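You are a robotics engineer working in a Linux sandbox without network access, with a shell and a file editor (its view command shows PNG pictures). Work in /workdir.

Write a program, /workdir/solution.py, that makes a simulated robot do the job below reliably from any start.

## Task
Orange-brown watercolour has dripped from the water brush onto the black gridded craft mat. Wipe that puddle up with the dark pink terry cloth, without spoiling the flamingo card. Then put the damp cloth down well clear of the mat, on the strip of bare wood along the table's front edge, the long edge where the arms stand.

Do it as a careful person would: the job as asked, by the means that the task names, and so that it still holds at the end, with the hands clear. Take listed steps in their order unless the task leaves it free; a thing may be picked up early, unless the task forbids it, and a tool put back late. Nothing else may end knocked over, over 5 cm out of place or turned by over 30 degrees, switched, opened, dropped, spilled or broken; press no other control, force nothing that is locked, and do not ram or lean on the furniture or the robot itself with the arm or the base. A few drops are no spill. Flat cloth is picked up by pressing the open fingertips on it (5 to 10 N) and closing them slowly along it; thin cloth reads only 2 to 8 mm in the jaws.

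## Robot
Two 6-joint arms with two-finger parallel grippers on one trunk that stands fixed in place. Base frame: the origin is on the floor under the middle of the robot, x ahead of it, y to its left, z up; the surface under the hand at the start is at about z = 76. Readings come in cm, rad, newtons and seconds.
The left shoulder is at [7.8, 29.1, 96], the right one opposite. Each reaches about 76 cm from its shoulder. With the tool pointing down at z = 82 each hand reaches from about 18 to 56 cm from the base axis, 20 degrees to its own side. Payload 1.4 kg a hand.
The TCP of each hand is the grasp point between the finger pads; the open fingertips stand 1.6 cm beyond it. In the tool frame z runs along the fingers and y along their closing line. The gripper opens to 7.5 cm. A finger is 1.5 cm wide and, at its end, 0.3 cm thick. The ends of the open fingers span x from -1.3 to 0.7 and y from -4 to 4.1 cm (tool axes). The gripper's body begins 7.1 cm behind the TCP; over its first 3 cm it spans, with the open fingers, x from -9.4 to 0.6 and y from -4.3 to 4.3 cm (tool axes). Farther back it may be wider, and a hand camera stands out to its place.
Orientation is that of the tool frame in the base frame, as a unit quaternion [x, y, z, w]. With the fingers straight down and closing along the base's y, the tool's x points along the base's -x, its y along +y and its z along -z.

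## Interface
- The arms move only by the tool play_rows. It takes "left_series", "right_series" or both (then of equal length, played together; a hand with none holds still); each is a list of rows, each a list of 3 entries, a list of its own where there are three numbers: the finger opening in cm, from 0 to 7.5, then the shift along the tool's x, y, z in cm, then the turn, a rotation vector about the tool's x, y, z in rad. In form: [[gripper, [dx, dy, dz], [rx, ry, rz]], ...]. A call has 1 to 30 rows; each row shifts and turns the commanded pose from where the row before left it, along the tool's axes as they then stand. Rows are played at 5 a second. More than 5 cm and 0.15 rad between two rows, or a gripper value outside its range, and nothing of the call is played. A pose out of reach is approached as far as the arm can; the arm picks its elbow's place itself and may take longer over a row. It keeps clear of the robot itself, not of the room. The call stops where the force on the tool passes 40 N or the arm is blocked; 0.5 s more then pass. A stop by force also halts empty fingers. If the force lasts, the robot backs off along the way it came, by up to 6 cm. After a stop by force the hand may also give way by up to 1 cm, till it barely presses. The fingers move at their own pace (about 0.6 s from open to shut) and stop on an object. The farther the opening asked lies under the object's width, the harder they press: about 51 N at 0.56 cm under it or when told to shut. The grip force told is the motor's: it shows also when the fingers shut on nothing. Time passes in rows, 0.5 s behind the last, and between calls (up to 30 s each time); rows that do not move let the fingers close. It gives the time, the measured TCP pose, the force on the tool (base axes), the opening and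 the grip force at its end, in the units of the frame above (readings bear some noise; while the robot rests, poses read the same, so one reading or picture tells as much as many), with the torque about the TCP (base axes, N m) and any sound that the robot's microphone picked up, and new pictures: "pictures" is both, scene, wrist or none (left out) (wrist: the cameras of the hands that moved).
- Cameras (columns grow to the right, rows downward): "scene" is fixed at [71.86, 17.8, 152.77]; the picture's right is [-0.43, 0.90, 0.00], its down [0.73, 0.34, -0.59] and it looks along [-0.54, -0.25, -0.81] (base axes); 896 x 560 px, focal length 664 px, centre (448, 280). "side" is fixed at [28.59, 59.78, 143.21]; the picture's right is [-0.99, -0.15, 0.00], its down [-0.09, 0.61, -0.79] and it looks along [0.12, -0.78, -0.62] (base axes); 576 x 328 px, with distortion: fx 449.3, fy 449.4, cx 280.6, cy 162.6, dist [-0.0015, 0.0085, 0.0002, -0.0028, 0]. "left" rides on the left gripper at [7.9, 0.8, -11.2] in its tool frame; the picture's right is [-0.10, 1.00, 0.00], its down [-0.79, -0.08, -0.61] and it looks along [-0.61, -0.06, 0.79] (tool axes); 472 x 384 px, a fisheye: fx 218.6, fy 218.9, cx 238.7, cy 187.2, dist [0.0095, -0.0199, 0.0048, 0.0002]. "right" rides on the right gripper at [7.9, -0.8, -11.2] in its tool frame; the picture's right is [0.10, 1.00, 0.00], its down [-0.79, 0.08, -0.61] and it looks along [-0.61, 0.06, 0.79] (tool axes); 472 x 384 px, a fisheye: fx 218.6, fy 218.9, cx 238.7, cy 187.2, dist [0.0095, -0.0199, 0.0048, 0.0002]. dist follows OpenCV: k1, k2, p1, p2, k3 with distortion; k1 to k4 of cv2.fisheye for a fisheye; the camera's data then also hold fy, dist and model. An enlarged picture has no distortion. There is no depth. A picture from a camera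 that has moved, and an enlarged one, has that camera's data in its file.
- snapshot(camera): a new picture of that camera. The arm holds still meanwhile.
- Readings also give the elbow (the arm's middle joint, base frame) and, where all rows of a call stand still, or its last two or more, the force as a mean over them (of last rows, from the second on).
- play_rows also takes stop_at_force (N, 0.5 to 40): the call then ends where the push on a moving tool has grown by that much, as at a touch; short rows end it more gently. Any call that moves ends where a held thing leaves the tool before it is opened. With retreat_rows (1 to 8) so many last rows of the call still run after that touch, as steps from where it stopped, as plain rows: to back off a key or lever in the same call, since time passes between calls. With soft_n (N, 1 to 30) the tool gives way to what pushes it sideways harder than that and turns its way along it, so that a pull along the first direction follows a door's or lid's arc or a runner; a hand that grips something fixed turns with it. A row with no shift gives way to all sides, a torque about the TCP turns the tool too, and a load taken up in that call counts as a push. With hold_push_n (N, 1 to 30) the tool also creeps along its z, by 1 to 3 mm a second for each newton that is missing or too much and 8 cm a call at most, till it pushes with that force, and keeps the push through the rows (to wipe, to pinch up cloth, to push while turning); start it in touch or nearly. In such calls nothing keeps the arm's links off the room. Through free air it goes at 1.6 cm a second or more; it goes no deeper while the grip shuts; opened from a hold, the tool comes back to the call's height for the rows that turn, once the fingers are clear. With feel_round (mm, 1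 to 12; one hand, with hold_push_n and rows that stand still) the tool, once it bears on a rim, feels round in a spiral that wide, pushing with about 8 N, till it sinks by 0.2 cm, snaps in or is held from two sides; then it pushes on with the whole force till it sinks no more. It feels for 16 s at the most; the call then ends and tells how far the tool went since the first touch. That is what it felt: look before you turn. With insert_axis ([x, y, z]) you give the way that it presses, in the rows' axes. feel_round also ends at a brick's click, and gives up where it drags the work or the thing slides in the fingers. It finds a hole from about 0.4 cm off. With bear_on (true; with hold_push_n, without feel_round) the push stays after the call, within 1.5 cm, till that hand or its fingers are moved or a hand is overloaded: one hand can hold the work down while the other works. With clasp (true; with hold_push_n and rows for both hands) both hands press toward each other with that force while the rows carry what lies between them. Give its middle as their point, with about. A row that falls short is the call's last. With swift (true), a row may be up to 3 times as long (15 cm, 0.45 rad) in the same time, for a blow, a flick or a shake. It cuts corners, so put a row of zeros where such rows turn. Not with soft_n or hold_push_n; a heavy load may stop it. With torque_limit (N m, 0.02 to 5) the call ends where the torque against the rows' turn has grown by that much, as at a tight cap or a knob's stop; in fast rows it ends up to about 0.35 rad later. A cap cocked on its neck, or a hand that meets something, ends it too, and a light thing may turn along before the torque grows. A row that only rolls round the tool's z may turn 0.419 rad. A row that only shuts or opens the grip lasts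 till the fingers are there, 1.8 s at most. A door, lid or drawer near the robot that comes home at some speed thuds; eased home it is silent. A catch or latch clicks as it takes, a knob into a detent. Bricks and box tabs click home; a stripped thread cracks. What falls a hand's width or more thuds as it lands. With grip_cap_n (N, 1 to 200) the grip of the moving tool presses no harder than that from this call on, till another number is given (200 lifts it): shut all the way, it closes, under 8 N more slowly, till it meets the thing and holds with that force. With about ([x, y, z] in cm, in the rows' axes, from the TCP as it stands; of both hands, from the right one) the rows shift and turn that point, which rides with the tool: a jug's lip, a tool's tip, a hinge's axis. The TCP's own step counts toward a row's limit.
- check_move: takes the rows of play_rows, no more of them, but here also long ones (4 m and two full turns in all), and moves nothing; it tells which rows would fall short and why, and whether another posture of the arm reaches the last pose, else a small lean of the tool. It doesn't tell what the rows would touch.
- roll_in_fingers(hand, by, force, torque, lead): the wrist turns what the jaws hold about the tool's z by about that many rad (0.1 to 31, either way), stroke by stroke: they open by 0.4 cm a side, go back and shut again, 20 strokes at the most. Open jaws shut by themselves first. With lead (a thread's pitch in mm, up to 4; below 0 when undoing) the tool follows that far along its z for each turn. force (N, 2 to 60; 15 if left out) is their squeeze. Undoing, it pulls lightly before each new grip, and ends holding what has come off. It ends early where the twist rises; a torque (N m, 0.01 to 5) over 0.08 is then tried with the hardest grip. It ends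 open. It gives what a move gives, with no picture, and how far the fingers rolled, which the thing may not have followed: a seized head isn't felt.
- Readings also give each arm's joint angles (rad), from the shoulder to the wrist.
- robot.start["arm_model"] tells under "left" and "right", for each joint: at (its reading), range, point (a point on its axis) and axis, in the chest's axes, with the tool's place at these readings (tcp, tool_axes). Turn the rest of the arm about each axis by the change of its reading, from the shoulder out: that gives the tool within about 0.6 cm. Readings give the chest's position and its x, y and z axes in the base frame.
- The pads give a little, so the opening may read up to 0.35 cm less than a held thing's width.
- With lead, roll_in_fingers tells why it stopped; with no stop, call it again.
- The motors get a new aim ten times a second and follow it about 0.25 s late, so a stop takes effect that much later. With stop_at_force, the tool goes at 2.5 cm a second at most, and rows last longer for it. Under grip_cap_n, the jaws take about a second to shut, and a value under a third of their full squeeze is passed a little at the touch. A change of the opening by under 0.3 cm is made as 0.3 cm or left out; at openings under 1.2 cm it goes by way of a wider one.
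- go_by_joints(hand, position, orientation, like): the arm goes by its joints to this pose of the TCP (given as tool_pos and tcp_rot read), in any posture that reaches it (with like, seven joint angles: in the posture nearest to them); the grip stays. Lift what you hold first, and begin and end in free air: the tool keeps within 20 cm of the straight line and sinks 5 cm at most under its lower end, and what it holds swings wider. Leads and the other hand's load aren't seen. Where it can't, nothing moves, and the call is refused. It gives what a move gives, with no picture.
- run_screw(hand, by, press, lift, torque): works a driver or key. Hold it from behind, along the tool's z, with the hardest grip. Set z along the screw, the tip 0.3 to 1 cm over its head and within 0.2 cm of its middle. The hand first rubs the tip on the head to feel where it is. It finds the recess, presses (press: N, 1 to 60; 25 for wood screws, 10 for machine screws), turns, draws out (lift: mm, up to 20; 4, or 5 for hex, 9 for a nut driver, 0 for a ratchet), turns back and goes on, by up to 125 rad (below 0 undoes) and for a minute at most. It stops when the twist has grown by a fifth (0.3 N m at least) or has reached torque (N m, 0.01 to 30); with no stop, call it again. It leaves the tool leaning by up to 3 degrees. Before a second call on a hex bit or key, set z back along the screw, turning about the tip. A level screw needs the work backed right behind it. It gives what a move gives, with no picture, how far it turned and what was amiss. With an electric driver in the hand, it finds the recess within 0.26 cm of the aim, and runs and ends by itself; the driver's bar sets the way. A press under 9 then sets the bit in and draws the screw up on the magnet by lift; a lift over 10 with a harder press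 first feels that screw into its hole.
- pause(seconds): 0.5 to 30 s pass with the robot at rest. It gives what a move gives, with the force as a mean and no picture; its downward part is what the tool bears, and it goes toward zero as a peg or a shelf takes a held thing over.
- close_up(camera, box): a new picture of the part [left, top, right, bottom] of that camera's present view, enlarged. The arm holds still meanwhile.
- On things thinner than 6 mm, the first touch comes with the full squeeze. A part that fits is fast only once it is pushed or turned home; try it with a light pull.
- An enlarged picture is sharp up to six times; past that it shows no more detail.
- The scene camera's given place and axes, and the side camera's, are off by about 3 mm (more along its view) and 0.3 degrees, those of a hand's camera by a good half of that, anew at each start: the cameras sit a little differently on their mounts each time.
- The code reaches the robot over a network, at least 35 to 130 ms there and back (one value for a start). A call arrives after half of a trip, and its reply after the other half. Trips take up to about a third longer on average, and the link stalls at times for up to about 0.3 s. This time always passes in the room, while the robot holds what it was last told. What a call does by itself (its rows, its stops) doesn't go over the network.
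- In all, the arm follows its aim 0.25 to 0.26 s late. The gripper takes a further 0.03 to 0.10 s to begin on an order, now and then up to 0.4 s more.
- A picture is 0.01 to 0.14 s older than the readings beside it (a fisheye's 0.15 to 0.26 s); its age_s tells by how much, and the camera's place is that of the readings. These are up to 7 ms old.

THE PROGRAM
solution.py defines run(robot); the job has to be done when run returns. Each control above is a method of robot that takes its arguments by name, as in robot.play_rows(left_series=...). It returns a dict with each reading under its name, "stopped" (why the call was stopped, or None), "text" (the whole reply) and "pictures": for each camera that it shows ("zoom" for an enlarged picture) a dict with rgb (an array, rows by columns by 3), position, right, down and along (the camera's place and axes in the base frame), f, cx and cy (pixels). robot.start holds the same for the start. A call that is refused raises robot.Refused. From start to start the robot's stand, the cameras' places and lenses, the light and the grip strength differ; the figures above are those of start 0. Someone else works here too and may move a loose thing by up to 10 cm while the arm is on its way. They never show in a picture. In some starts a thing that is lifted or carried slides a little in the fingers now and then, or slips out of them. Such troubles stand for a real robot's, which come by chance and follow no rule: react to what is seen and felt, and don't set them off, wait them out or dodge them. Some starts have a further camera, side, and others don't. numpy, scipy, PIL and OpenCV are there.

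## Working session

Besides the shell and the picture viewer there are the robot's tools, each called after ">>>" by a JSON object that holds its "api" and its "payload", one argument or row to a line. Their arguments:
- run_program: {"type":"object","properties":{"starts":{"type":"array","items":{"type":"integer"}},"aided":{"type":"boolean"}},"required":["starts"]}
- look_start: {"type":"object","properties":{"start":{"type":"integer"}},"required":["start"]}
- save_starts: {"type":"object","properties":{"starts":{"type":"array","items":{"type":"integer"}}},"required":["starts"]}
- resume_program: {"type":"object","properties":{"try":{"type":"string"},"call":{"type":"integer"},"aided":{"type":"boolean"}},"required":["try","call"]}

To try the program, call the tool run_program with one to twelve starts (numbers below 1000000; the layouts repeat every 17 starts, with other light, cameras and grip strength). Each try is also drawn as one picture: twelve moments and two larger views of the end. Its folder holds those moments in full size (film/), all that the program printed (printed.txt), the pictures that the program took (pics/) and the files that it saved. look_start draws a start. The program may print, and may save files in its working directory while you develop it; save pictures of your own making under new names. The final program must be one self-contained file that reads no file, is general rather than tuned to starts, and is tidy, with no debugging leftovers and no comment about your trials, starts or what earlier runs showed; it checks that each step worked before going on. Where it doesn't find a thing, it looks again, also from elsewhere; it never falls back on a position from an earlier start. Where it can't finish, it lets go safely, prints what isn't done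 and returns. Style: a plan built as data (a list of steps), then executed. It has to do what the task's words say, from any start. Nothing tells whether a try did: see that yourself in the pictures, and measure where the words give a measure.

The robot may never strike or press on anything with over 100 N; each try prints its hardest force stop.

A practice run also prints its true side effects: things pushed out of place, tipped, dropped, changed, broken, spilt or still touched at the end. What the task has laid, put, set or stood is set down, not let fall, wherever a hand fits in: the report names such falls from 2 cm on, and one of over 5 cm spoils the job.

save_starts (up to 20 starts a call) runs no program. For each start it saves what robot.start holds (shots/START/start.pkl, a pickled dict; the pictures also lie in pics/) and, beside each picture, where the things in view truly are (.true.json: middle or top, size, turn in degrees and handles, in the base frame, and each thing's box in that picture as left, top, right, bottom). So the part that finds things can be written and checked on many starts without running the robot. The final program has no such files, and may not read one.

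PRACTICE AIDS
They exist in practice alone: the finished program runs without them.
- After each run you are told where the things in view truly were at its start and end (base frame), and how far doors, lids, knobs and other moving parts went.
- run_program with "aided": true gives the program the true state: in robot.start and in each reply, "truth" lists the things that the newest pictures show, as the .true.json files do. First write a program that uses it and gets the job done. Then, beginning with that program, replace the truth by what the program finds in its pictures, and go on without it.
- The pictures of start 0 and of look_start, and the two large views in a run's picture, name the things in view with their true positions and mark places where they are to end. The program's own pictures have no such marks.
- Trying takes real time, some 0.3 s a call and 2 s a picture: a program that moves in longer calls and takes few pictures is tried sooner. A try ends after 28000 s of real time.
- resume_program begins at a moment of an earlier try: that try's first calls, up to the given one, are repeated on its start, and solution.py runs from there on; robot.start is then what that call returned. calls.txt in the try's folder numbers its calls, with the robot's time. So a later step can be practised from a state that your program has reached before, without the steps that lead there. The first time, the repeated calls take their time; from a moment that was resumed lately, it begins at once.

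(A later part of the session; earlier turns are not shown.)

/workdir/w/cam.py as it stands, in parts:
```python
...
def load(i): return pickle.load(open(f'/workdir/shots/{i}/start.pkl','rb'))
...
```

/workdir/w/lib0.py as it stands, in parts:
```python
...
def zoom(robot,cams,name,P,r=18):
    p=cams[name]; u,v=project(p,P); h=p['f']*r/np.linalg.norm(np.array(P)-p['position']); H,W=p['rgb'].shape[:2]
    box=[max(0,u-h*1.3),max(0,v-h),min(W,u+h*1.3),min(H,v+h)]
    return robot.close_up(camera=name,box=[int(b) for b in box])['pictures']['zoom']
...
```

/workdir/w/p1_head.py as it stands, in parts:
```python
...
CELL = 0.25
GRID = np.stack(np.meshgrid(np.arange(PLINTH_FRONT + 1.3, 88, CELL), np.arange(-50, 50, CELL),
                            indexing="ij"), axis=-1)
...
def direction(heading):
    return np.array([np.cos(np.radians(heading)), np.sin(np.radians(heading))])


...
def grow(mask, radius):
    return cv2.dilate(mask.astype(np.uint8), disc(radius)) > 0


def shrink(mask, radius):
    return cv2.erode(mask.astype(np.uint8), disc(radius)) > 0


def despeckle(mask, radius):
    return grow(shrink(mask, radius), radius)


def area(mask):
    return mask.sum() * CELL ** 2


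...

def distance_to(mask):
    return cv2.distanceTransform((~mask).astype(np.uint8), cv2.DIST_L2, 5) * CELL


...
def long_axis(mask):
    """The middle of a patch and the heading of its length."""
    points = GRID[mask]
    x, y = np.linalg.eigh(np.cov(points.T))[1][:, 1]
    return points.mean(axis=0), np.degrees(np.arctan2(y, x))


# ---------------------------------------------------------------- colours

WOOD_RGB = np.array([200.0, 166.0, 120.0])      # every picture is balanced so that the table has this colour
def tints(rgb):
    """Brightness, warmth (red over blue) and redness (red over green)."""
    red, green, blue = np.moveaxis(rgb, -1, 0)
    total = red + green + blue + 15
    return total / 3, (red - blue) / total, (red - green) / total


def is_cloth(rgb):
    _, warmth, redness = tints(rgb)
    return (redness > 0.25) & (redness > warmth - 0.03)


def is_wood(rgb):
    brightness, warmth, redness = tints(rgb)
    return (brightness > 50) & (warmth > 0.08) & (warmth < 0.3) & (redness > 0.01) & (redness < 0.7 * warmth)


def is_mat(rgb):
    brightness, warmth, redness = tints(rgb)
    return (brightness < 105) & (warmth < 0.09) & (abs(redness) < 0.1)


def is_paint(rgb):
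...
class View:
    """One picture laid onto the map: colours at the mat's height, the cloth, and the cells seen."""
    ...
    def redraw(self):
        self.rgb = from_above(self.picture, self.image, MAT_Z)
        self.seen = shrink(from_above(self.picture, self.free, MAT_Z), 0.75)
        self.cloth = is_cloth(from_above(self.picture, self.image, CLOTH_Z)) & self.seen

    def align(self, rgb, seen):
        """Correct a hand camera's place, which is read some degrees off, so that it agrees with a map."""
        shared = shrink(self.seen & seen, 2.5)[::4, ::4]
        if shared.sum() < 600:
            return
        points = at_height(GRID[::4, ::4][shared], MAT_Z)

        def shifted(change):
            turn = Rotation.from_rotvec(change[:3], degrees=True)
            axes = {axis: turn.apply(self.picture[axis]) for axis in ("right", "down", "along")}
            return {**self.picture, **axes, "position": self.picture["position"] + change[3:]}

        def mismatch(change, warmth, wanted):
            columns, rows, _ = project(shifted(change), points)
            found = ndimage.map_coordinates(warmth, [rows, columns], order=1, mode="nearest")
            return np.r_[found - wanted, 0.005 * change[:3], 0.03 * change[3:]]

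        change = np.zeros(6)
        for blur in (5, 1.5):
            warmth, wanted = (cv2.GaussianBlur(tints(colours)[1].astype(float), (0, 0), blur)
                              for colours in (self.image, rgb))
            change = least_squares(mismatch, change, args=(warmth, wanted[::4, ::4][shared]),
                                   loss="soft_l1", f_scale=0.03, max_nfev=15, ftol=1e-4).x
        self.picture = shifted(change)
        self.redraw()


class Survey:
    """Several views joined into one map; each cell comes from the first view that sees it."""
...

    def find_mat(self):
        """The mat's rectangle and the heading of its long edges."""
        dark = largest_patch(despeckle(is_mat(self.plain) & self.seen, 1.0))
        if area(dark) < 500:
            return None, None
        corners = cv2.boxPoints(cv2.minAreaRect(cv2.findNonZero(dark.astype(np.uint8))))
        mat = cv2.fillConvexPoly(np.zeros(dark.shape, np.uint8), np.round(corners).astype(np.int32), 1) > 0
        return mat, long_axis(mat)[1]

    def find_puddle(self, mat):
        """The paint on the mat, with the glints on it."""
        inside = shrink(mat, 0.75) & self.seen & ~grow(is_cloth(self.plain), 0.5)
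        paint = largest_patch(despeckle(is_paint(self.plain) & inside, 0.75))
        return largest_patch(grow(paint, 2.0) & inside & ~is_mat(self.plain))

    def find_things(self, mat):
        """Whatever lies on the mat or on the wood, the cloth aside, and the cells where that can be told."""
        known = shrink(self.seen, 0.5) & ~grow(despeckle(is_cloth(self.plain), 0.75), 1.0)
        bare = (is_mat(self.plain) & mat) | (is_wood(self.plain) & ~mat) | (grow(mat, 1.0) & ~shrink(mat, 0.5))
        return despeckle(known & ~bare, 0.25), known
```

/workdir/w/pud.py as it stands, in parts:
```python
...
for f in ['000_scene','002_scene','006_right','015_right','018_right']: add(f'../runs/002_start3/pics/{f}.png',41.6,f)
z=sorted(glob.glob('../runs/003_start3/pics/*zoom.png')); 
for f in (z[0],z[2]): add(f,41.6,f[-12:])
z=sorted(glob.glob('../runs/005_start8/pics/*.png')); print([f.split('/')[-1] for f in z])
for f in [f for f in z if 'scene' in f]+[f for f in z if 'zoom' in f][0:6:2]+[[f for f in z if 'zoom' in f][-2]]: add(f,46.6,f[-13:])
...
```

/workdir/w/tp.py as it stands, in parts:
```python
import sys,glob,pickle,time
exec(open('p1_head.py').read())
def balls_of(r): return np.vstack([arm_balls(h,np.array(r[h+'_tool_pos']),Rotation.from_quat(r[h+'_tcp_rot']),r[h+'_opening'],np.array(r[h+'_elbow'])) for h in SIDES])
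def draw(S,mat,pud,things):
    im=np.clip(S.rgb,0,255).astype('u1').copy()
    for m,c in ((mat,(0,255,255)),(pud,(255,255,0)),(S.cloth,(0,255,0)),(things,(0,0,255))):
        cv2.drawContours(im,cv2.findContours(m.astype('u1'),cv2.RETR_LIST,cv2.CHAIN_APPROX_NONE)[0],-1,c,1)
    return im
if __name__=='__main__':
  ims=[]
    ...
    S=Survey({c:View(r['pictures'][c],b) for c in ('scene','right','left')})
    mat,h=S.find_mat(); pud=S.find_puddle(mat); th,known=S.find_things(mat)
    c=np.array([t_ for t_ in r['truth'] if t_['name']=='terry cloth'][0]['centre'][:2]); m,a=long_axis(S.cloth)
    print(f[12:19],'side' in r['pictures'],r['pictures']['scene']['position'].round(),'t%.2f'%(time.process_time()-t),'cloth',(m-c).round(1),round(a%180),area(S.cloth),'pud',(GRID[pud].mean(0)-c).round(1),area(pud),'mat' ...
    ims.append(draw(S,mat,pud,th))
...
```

View /workdir/w/t.png

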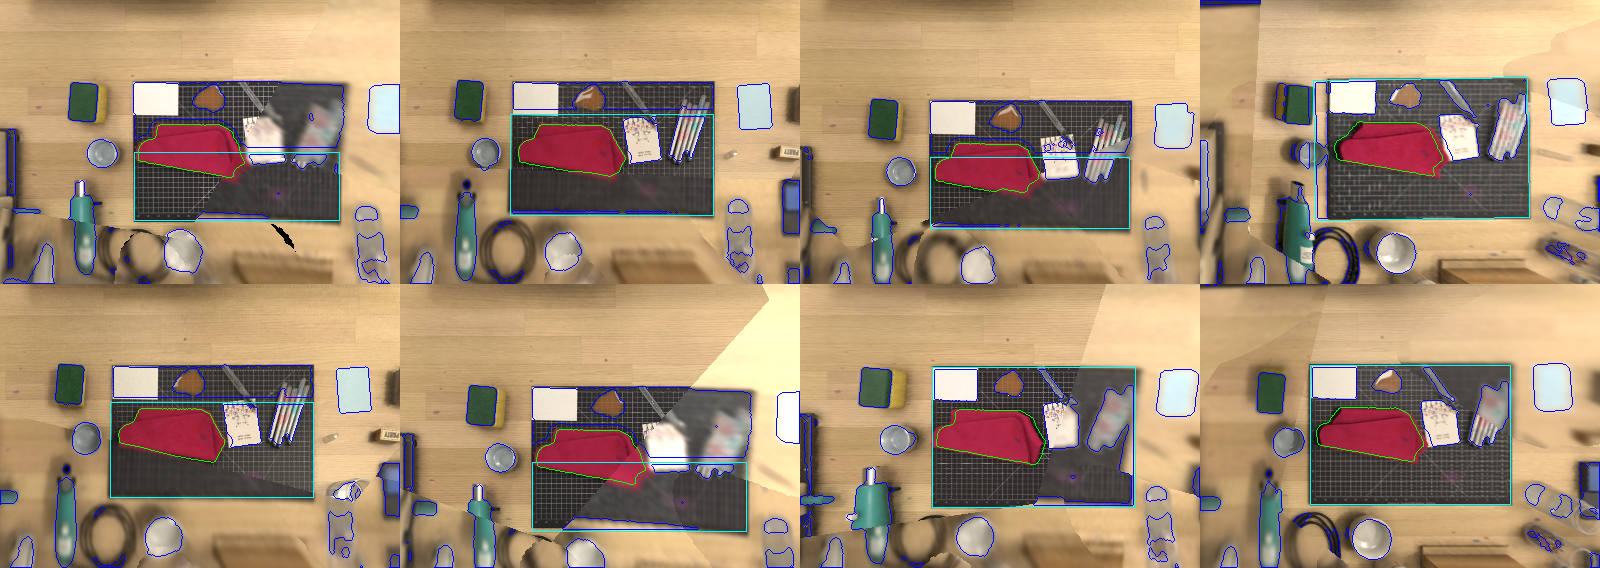

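```bash
cd /workdir/w; python3 - <<'E'
s=open('p1_head.py').read()
a=s.index('    def find_mat(self):'); b=s.index('    def find_puddle')
s=s[:a]+'''    def find_mat(self):
        """The rectangle that holds the most black and the least wood."""
        score = (is_mat(self.plain) - 1.5 * is_wood(self.plain)) * self.seen
        return best_rectangle(score)

'''+s[b:]
s=s.replace('''# ---------------------------------------------------------------- colours
''','''def best_span(values, scores):
    """The interval of values whose scores have the largest sum."""
    start = values.min()
    total = np.r_[0, np.cumsum(np.bincount(np.round((values - start) / CELL).astype(int), scores))]
    end = np.argmax(total - np.minimum.accumulate(total))
    return start + CELL * (np.array([np.argmin(total[:end + 1]), end]) - 0.5)


def best_rectangle(score):
    """The mask of the rectangle, at any heading, over which the score has the largest sum."""
    def fit(heading, stride):
        scores = score[::stride, ::stride]
        sides = [GRID[::stride, ::stride] @ direction(heading + turn) for turn in (0, 90)]
        bands = [np.ones(scores.shape, bool), abs(sides[1] - np.median(sides[1][scores > 0])) < 15]
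        for i in (0, 1, 0, 1):
            low, high = best_span(sides[i][bands[1 - i]], scores[bands[1 - i]])
            bands[i] = (sides[i] >= low - 0.1) & (sides[i] <= max(high, low + 1))
        return bands[0] & bands[1]

    if not (score[::3, ::3] > 0).any():
        return score > 0
    return fit(max(range(-45, 45), key=lambda heading: score[::3, ::3][fit(heading, 3)].sum()), 1)


# ---------------------------------------------------------------- colours
''')
s=s.replace('''        self.picture = shifted(change)
        self.redraw()
''','''        self.picture = shifted(change)
        self.image *= rgb[::4, ::4][shared].mean(axis=0) / self.rgb[::4, ::4][shared].mean(axis=0)
        self.redraw()
''')
open('p1_head.py','w').write(s)
s=open('tp.py').read()
s=s.replace("mat,h=S.find_mat()","mat=S.find_mat(); h=long_axis(mat)[1]")
s=s.replace("round(h%180,1))","round(h%180,1),np.percentile(tints(S.plain)[0][mat&is_mat(S.plain)],[50,95]).round())")
open('tp.py','w').write(s)
E
OMP_NUM_THREADS=1 python3 tp.py
cat > tp0.py <<'E'
from tp import *
import json
ims=[]
for i in sorted(int(d.split('/')[-1]) for d in glob.glob('../shots/*')):
    r=pickle.load(open(f'../shots/{i}/start.pkl','rb')); b=balls_of(r)
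    S=Survey({c:View(r['pictures'][c],b) for c in ('scene','right','left')})
    mat=S.find_mat(); h=long_axis(mat)[1]; pud=S.find_puddle(mat); th,known=S.find_things(mat)
    c=[t for f in glob.glob(f'../shots/{i}/pics/*.true.json') for t in json.load(open(f))['things'] if t['name']=='terry cloth'][0]['centre'][:2]; m,a=long_axis(S.cloth)
    print(i,'cloth',(m-c).round(1),round(a%180),round(area(S.cloth)),'pud',(GRID[pud].mean(0)-c).round(1) if pud.any() else None,round(area(pud)),'mat',(GRID[mat].min(0)-c).round(1),(GRID[mat].max(0)-c).round(1),round(h%180),np.percentile(tints(S.plain)[0][mat&is_mat(S.plain)],[50,95]).round())
    ims.append(draw(S,mat,pud,th))
E
OMP_NUM_THREADS=1 python3 tp0.py
```

```text
start17 True [ 58.  43. 146.] t0.39 cloth [-0.2  0.2] 85 265.5625 pud [-12.8   4.2] 35.5 mat [-17.4 -15. ] [16.8 36.8] 89.0 [68. 87.]
start18 True [ 74.  -6. 153.] t0.40 cloth [-0.2  0.1] 85 266.625 pud [-12.6   4.3] 35.9375 mat [-16.9 -15. ] [14.6 35. ] 90.0 [62. 77.]
start19 True [ 76.  15. 154.] t0.40 cloth [-0.6 -1.1] 88 255.8125 pud [-12.8   3.6] 38.125 mat [-17.6 -16.2] [13.8 34. ] 89.0 [65. 80.]
start20 True [ 21. -99. 146.] t0.36 cloth [-0.8 -0.6] 84 273.0625 pud [-13.4   3.3] 37.4375 mat [-17.6 -16.2] [17.1 33.6] 90.0 [81. 96.]
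start21 True [ 76. -15. 151.] t0.36 cloth [-0.2  0.5] 82 264.75 pud [-12.7   4.1] 36.8125 mat [-16.9 -15.2] [15.1 35. ] 90.0 [63. 86.]
start22 True [ 73.  39. 145.] t0.38 cloth [0.3 0.1] 84 275.1875 pud [-12.3   4. ] 36.5625 mat [-16.6 -15.4] [17.1 38.6] 89.0 [66. 87.]
start23 True [ 50.  62. 131.] t0.40 cloth [0.3 0.3] 83 279.25 pud [-12.3   4.1] 35.3125 mat [-16.9 -15.4] [17.6 32.8] 91.0 [61. 86.]
start24 True [ 22. -63. 142.] t0.36 cloth [-0.3 -0.2] 84 271.875 pud [-12.9   3.7] 34.0 mat [-17.2 -15.7] [17.4 34. ] 90.0 [73. 88.]
0 cloth [-0.8 -1.4] 95 226 pud [-12.5   4. ] 36 mat [-17.4 -15.2] [14.8 33.3] 89 [62. 82.]
1 cloth [-0.7  0. ] 84 274 pud [-13.4   3.9] 37 mat [-17.6 -15.4] [16.6 34.8] 90 [64. 88.]
2 cloth [0.  0.4] 83 272 pud [-12.6   4.4] 35 mat [-16.6 -15. ] [13.1 35. ] 90 [70. 92.]
3 cloth [-0.4  0.5] 84 274 pud [-13.1   4.4] 39 mat [-17.4 -15. ] [15.4 35.3] 90 [61. 82.]
4 cloth [-0.2  0.4] 84 275 pud [-12.8   4.3] 34 mat [-16.9 -15.2] [17.8 35. ] 90 [65. 82.]
5 cloth [ 0.2 -0.9] 87 251 pud [-12.2   3.6] 35 mat [-16.4 -15.4] [14.8 31.6] 90 [60. 83.]
6 cloth [0.3 0. ] 83 269 pud [-12.3   3.9] 38 mat [-17.2 -15.4] [17.1 35. ] 89 [72. 96.]
7 cloth [-0.9 -0.2] 85 264 pud [-13.3   3.8] 37 mat [-17.6 -15.4] [11.4 34.8] 90 [61. 80.]
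8 cloth [-0.4  0.2] 83 283 pud [-13.1   4.1] 36 mat [-17.9 -15.2] [17.8 32.6] 89 [59. 73.]
9 cloth [-0.9 -2.5] 97 219 pud [-12.6   3.5] 35 mat [-17.4 -16. ] [14.6 31.3] 89 [64. 93.]
10 cloth [ 0.6 -0.5] 83 280 pud [-12.1   3.5] 34 mat [-16.9 -16.4] [18.8 26.6] 91 [65. 85.]
11 cloth [-0.1 -0.6] 84 280 pud [-12.7   3.4] 33 mat [-16.2 -16.4] [17.8 34. ] 90 [71. 85.]
12 cloth [-0.2  0.7] 83 270 pud [-13.    4.4] 36 mat [-17.2 -13.2] [17.8 35.3] 90 [72. 85.]
13 cloth [-0.9 -1.7] 96 226 pud [-12.8   3.9] 36 mat [-17.6 -15.7] [14.8 32.6] 89 [50. 78.]
14 cloth [0.5 0.8] 83 276 pud [-12.2   5.3] 37 mat [-16.4 -15. ] [18.4 35.8] 90 [74. 95.]
15 cloth [0.  1.8] 75 236 pud [-12.4   4.2] 38 mat [-16.6 -13.4] [18.4 35. ] 90 [78. 96.]
16 cloth [ 0.9 -2.6] 94 334 pud [-12.4   4.7] 36 mat [-17.4 -24.4] [19.4 36. ] 91 [69. 87.]
```

View /workdir/w/t.png

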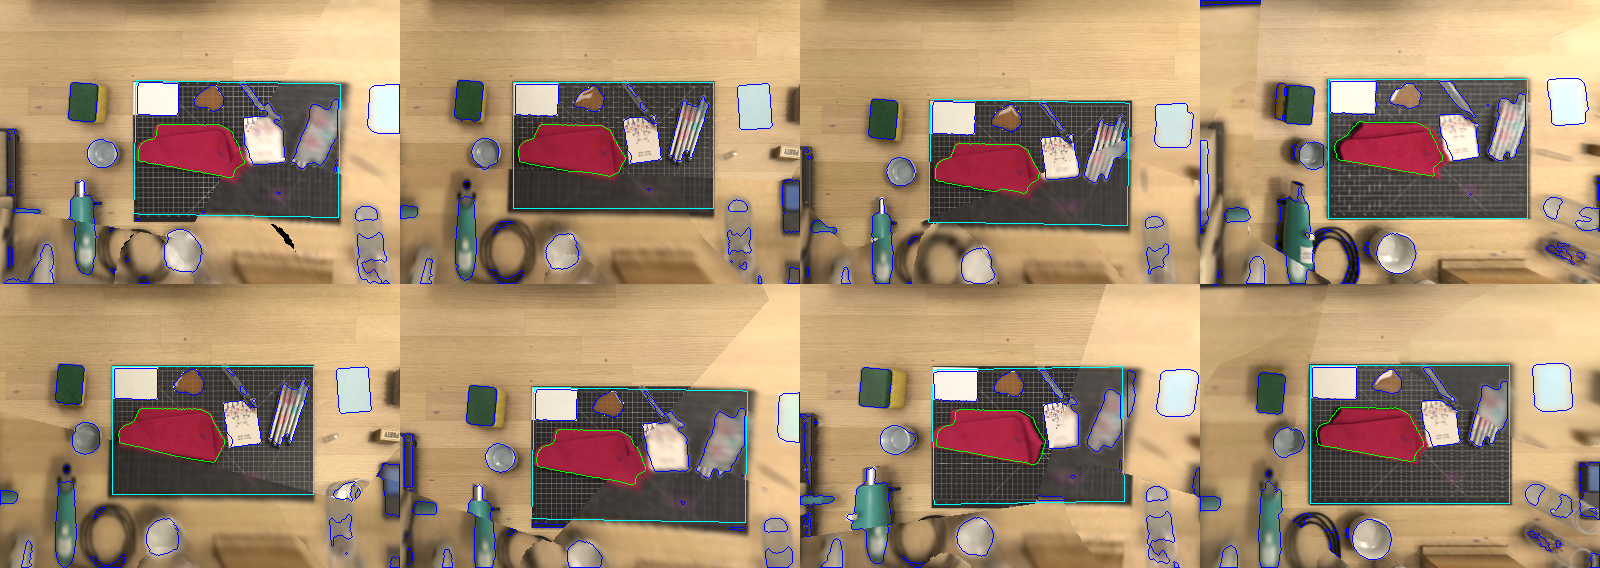

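```bash
cd /workdir/w; python3 - <<'E'
s=open('p1_head.py').read()
s=s.replace('''def is_mat(rgb):
    brightness, warmth, redness = tints(rgb)
    return (brightness < 105) & (warmth < 0.09) & (abs(redness) < 0.1)
''','''def is_mat(rgb):
    brightness, warmth, redness = tints(rgb)
    grey = (brightness > 5) & (brightness < 130) & (warmth < 0.09) & (abs(redness) < 0.15)
    return grey & (brightness < np.median(brightness[grey]) + 28) if grey.any() else grey
''')
s=s.replace('''def distance_to(mask):''','''def patches_over(mask, least_area):
    labels, _ = ndimage.label(mask)
    return mask & (np.bincount(labels.ravel())[labels] * CELL ** 2 >= least_area)


def distance_to(mask):''')
s=s.replace("return despeckle(known & ~bare, 0.25), known","return patches_over(despeckle(known & ~bare, 0.25), 3.0), known")
s+='''
    def find_stain(self, ground):
        """How much warmer in colour each cell of this bare ground is than most of it, and the cells seen."""
        ground = ground & shrink(self.seen, 0.75) & ~grow(is_cloth(self.plain), 1.5)
        warmth = cv2.GaussianBlur(tints(self.plain)[1], (0, 0), 1)
        return (warmth - np.percentile(warmth[ground], 40) if ground.any() else warmth) * ground, ground
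'''
open('p1_head.py','w').write(s)
E
cat > ts.py <<'E'
from tp import *
import json
def loadpic(path):
    p={k:(np.array(v) if isinstance(v,list) else v) for k,v in json.load(open(path.replace('.png','.json'))).items()}; p['rgb']=cv2.imread(path)[:,:,::-1].copy(); return p
if __name__=='__main__':
  ims=[]
  for run,st,idx in (('003_start3',3,[-2]),('004_start3',3,[2,3,-2,-1]),('005_start8',8,[-2,-1])):
    r=pickle.load(open(f'../shots/{st}/start.pkl','rb')); b=balls_of(r)
    S=Survey({c:View(r['pictures'][c],b) for c in ('scene','right','left')})
    mat=S.find_mat(); pud=S.find_puddle(mat); th,_=S.find_things(mat); th&=~grow(pud,1.0)
    z=sorted(glob.glob(f'../runs/{run}/pics/*zoom.png'))
    for i in idx:
        Z=Survey({'scene':View(loadpic(z[i]),np.zeros((0,4)))})
        w,g=Z.find_stain(shrink(mat,1.25)&~grow(th,1.5)&grow(pud,8))
        print(run,i,'max %.3f'%w.max(),'area>',[round(area(w>t),1) for t in (.01,.015,.02,.03,.05,.1)],'seen',round(area(g)),round(area(g&pud)/area(pud),2),'p5 %.3f'%np.percentile(w[g],5))
        c=np.argwhere(pud).mean(0).astype(int); sl=np.s_[c[0]-30:c[0]+50,c[1]-45:c[1]+45]
        h=cv2.applyColorMap(np.clip(w[sl]/0.06*255,0,255).astype('u1'),cv2.COLORMAP_JET)*g[sl][...,None]
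        ims.append(cv2.resize(np.vstack([np.clip(Z.plain[sl]*1.5,0,255).astype('u1')[:,:,::-1],h]),None,fx=2.2,fy=2.2))
  cv2.imwrite('t.png',np.hstack(ims))
E
python3 ts.py
```

```text
003_start3 -2 max 0.176 area> [np.float64(57.9), np.float64(55.8), np.float64(53.9), np.float64(51.2), np.float64(44.7), np.float64(31.9)] seen 167 0.98 p5 -0.005
004_start3 2 max 0.122 area> [np.float64(64.2), np.float64(61.1), np.float64(58.4), np.float64(52.4), np.float64(38.1), np.float64(7.1)] seen 167 0.98 p5 -0.005
004_start3 3 max 0.132 area> [np.float64(63.2), np.float64(61.0), np.float64(59.0), np.float64(54.3), np.float64(43.8), np.float64(15.9)] seen 206 0.98 p5 -0.005
004_start3 -2 max 0.048 area> [np.float64(48.6), np.float64(38.9), np.float64(23.2), np.float64(11.2), np.float64(0.0), np.float64(0.0)] seen 167 0.98 p5 -0.004
004_start3 -1 max 0.050 area> [np.float64(48.8), np.float64(43.1), np.float64(36.3), np.float64(18.3), np.float64(0.2), np.float64(0.0)] seen 206 0.98 p5 -0.005
005_start8 -2 max 0.093 area> [np.float64(59.8), np.float64(57.8), np.float64(55.6), np.float64(52.3), np.float64(44.0), np.float64(0.0)] seen 194 0.99 p5 -0.007
005_start8 -1 max 0.100 area> [np.float64(57.0), np.float64(53.9), np.float64(51.8), np.float64(46.0), np.float64(16.4), np.float64(0.0)] seen 167 0.99 p5 -0.005
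```

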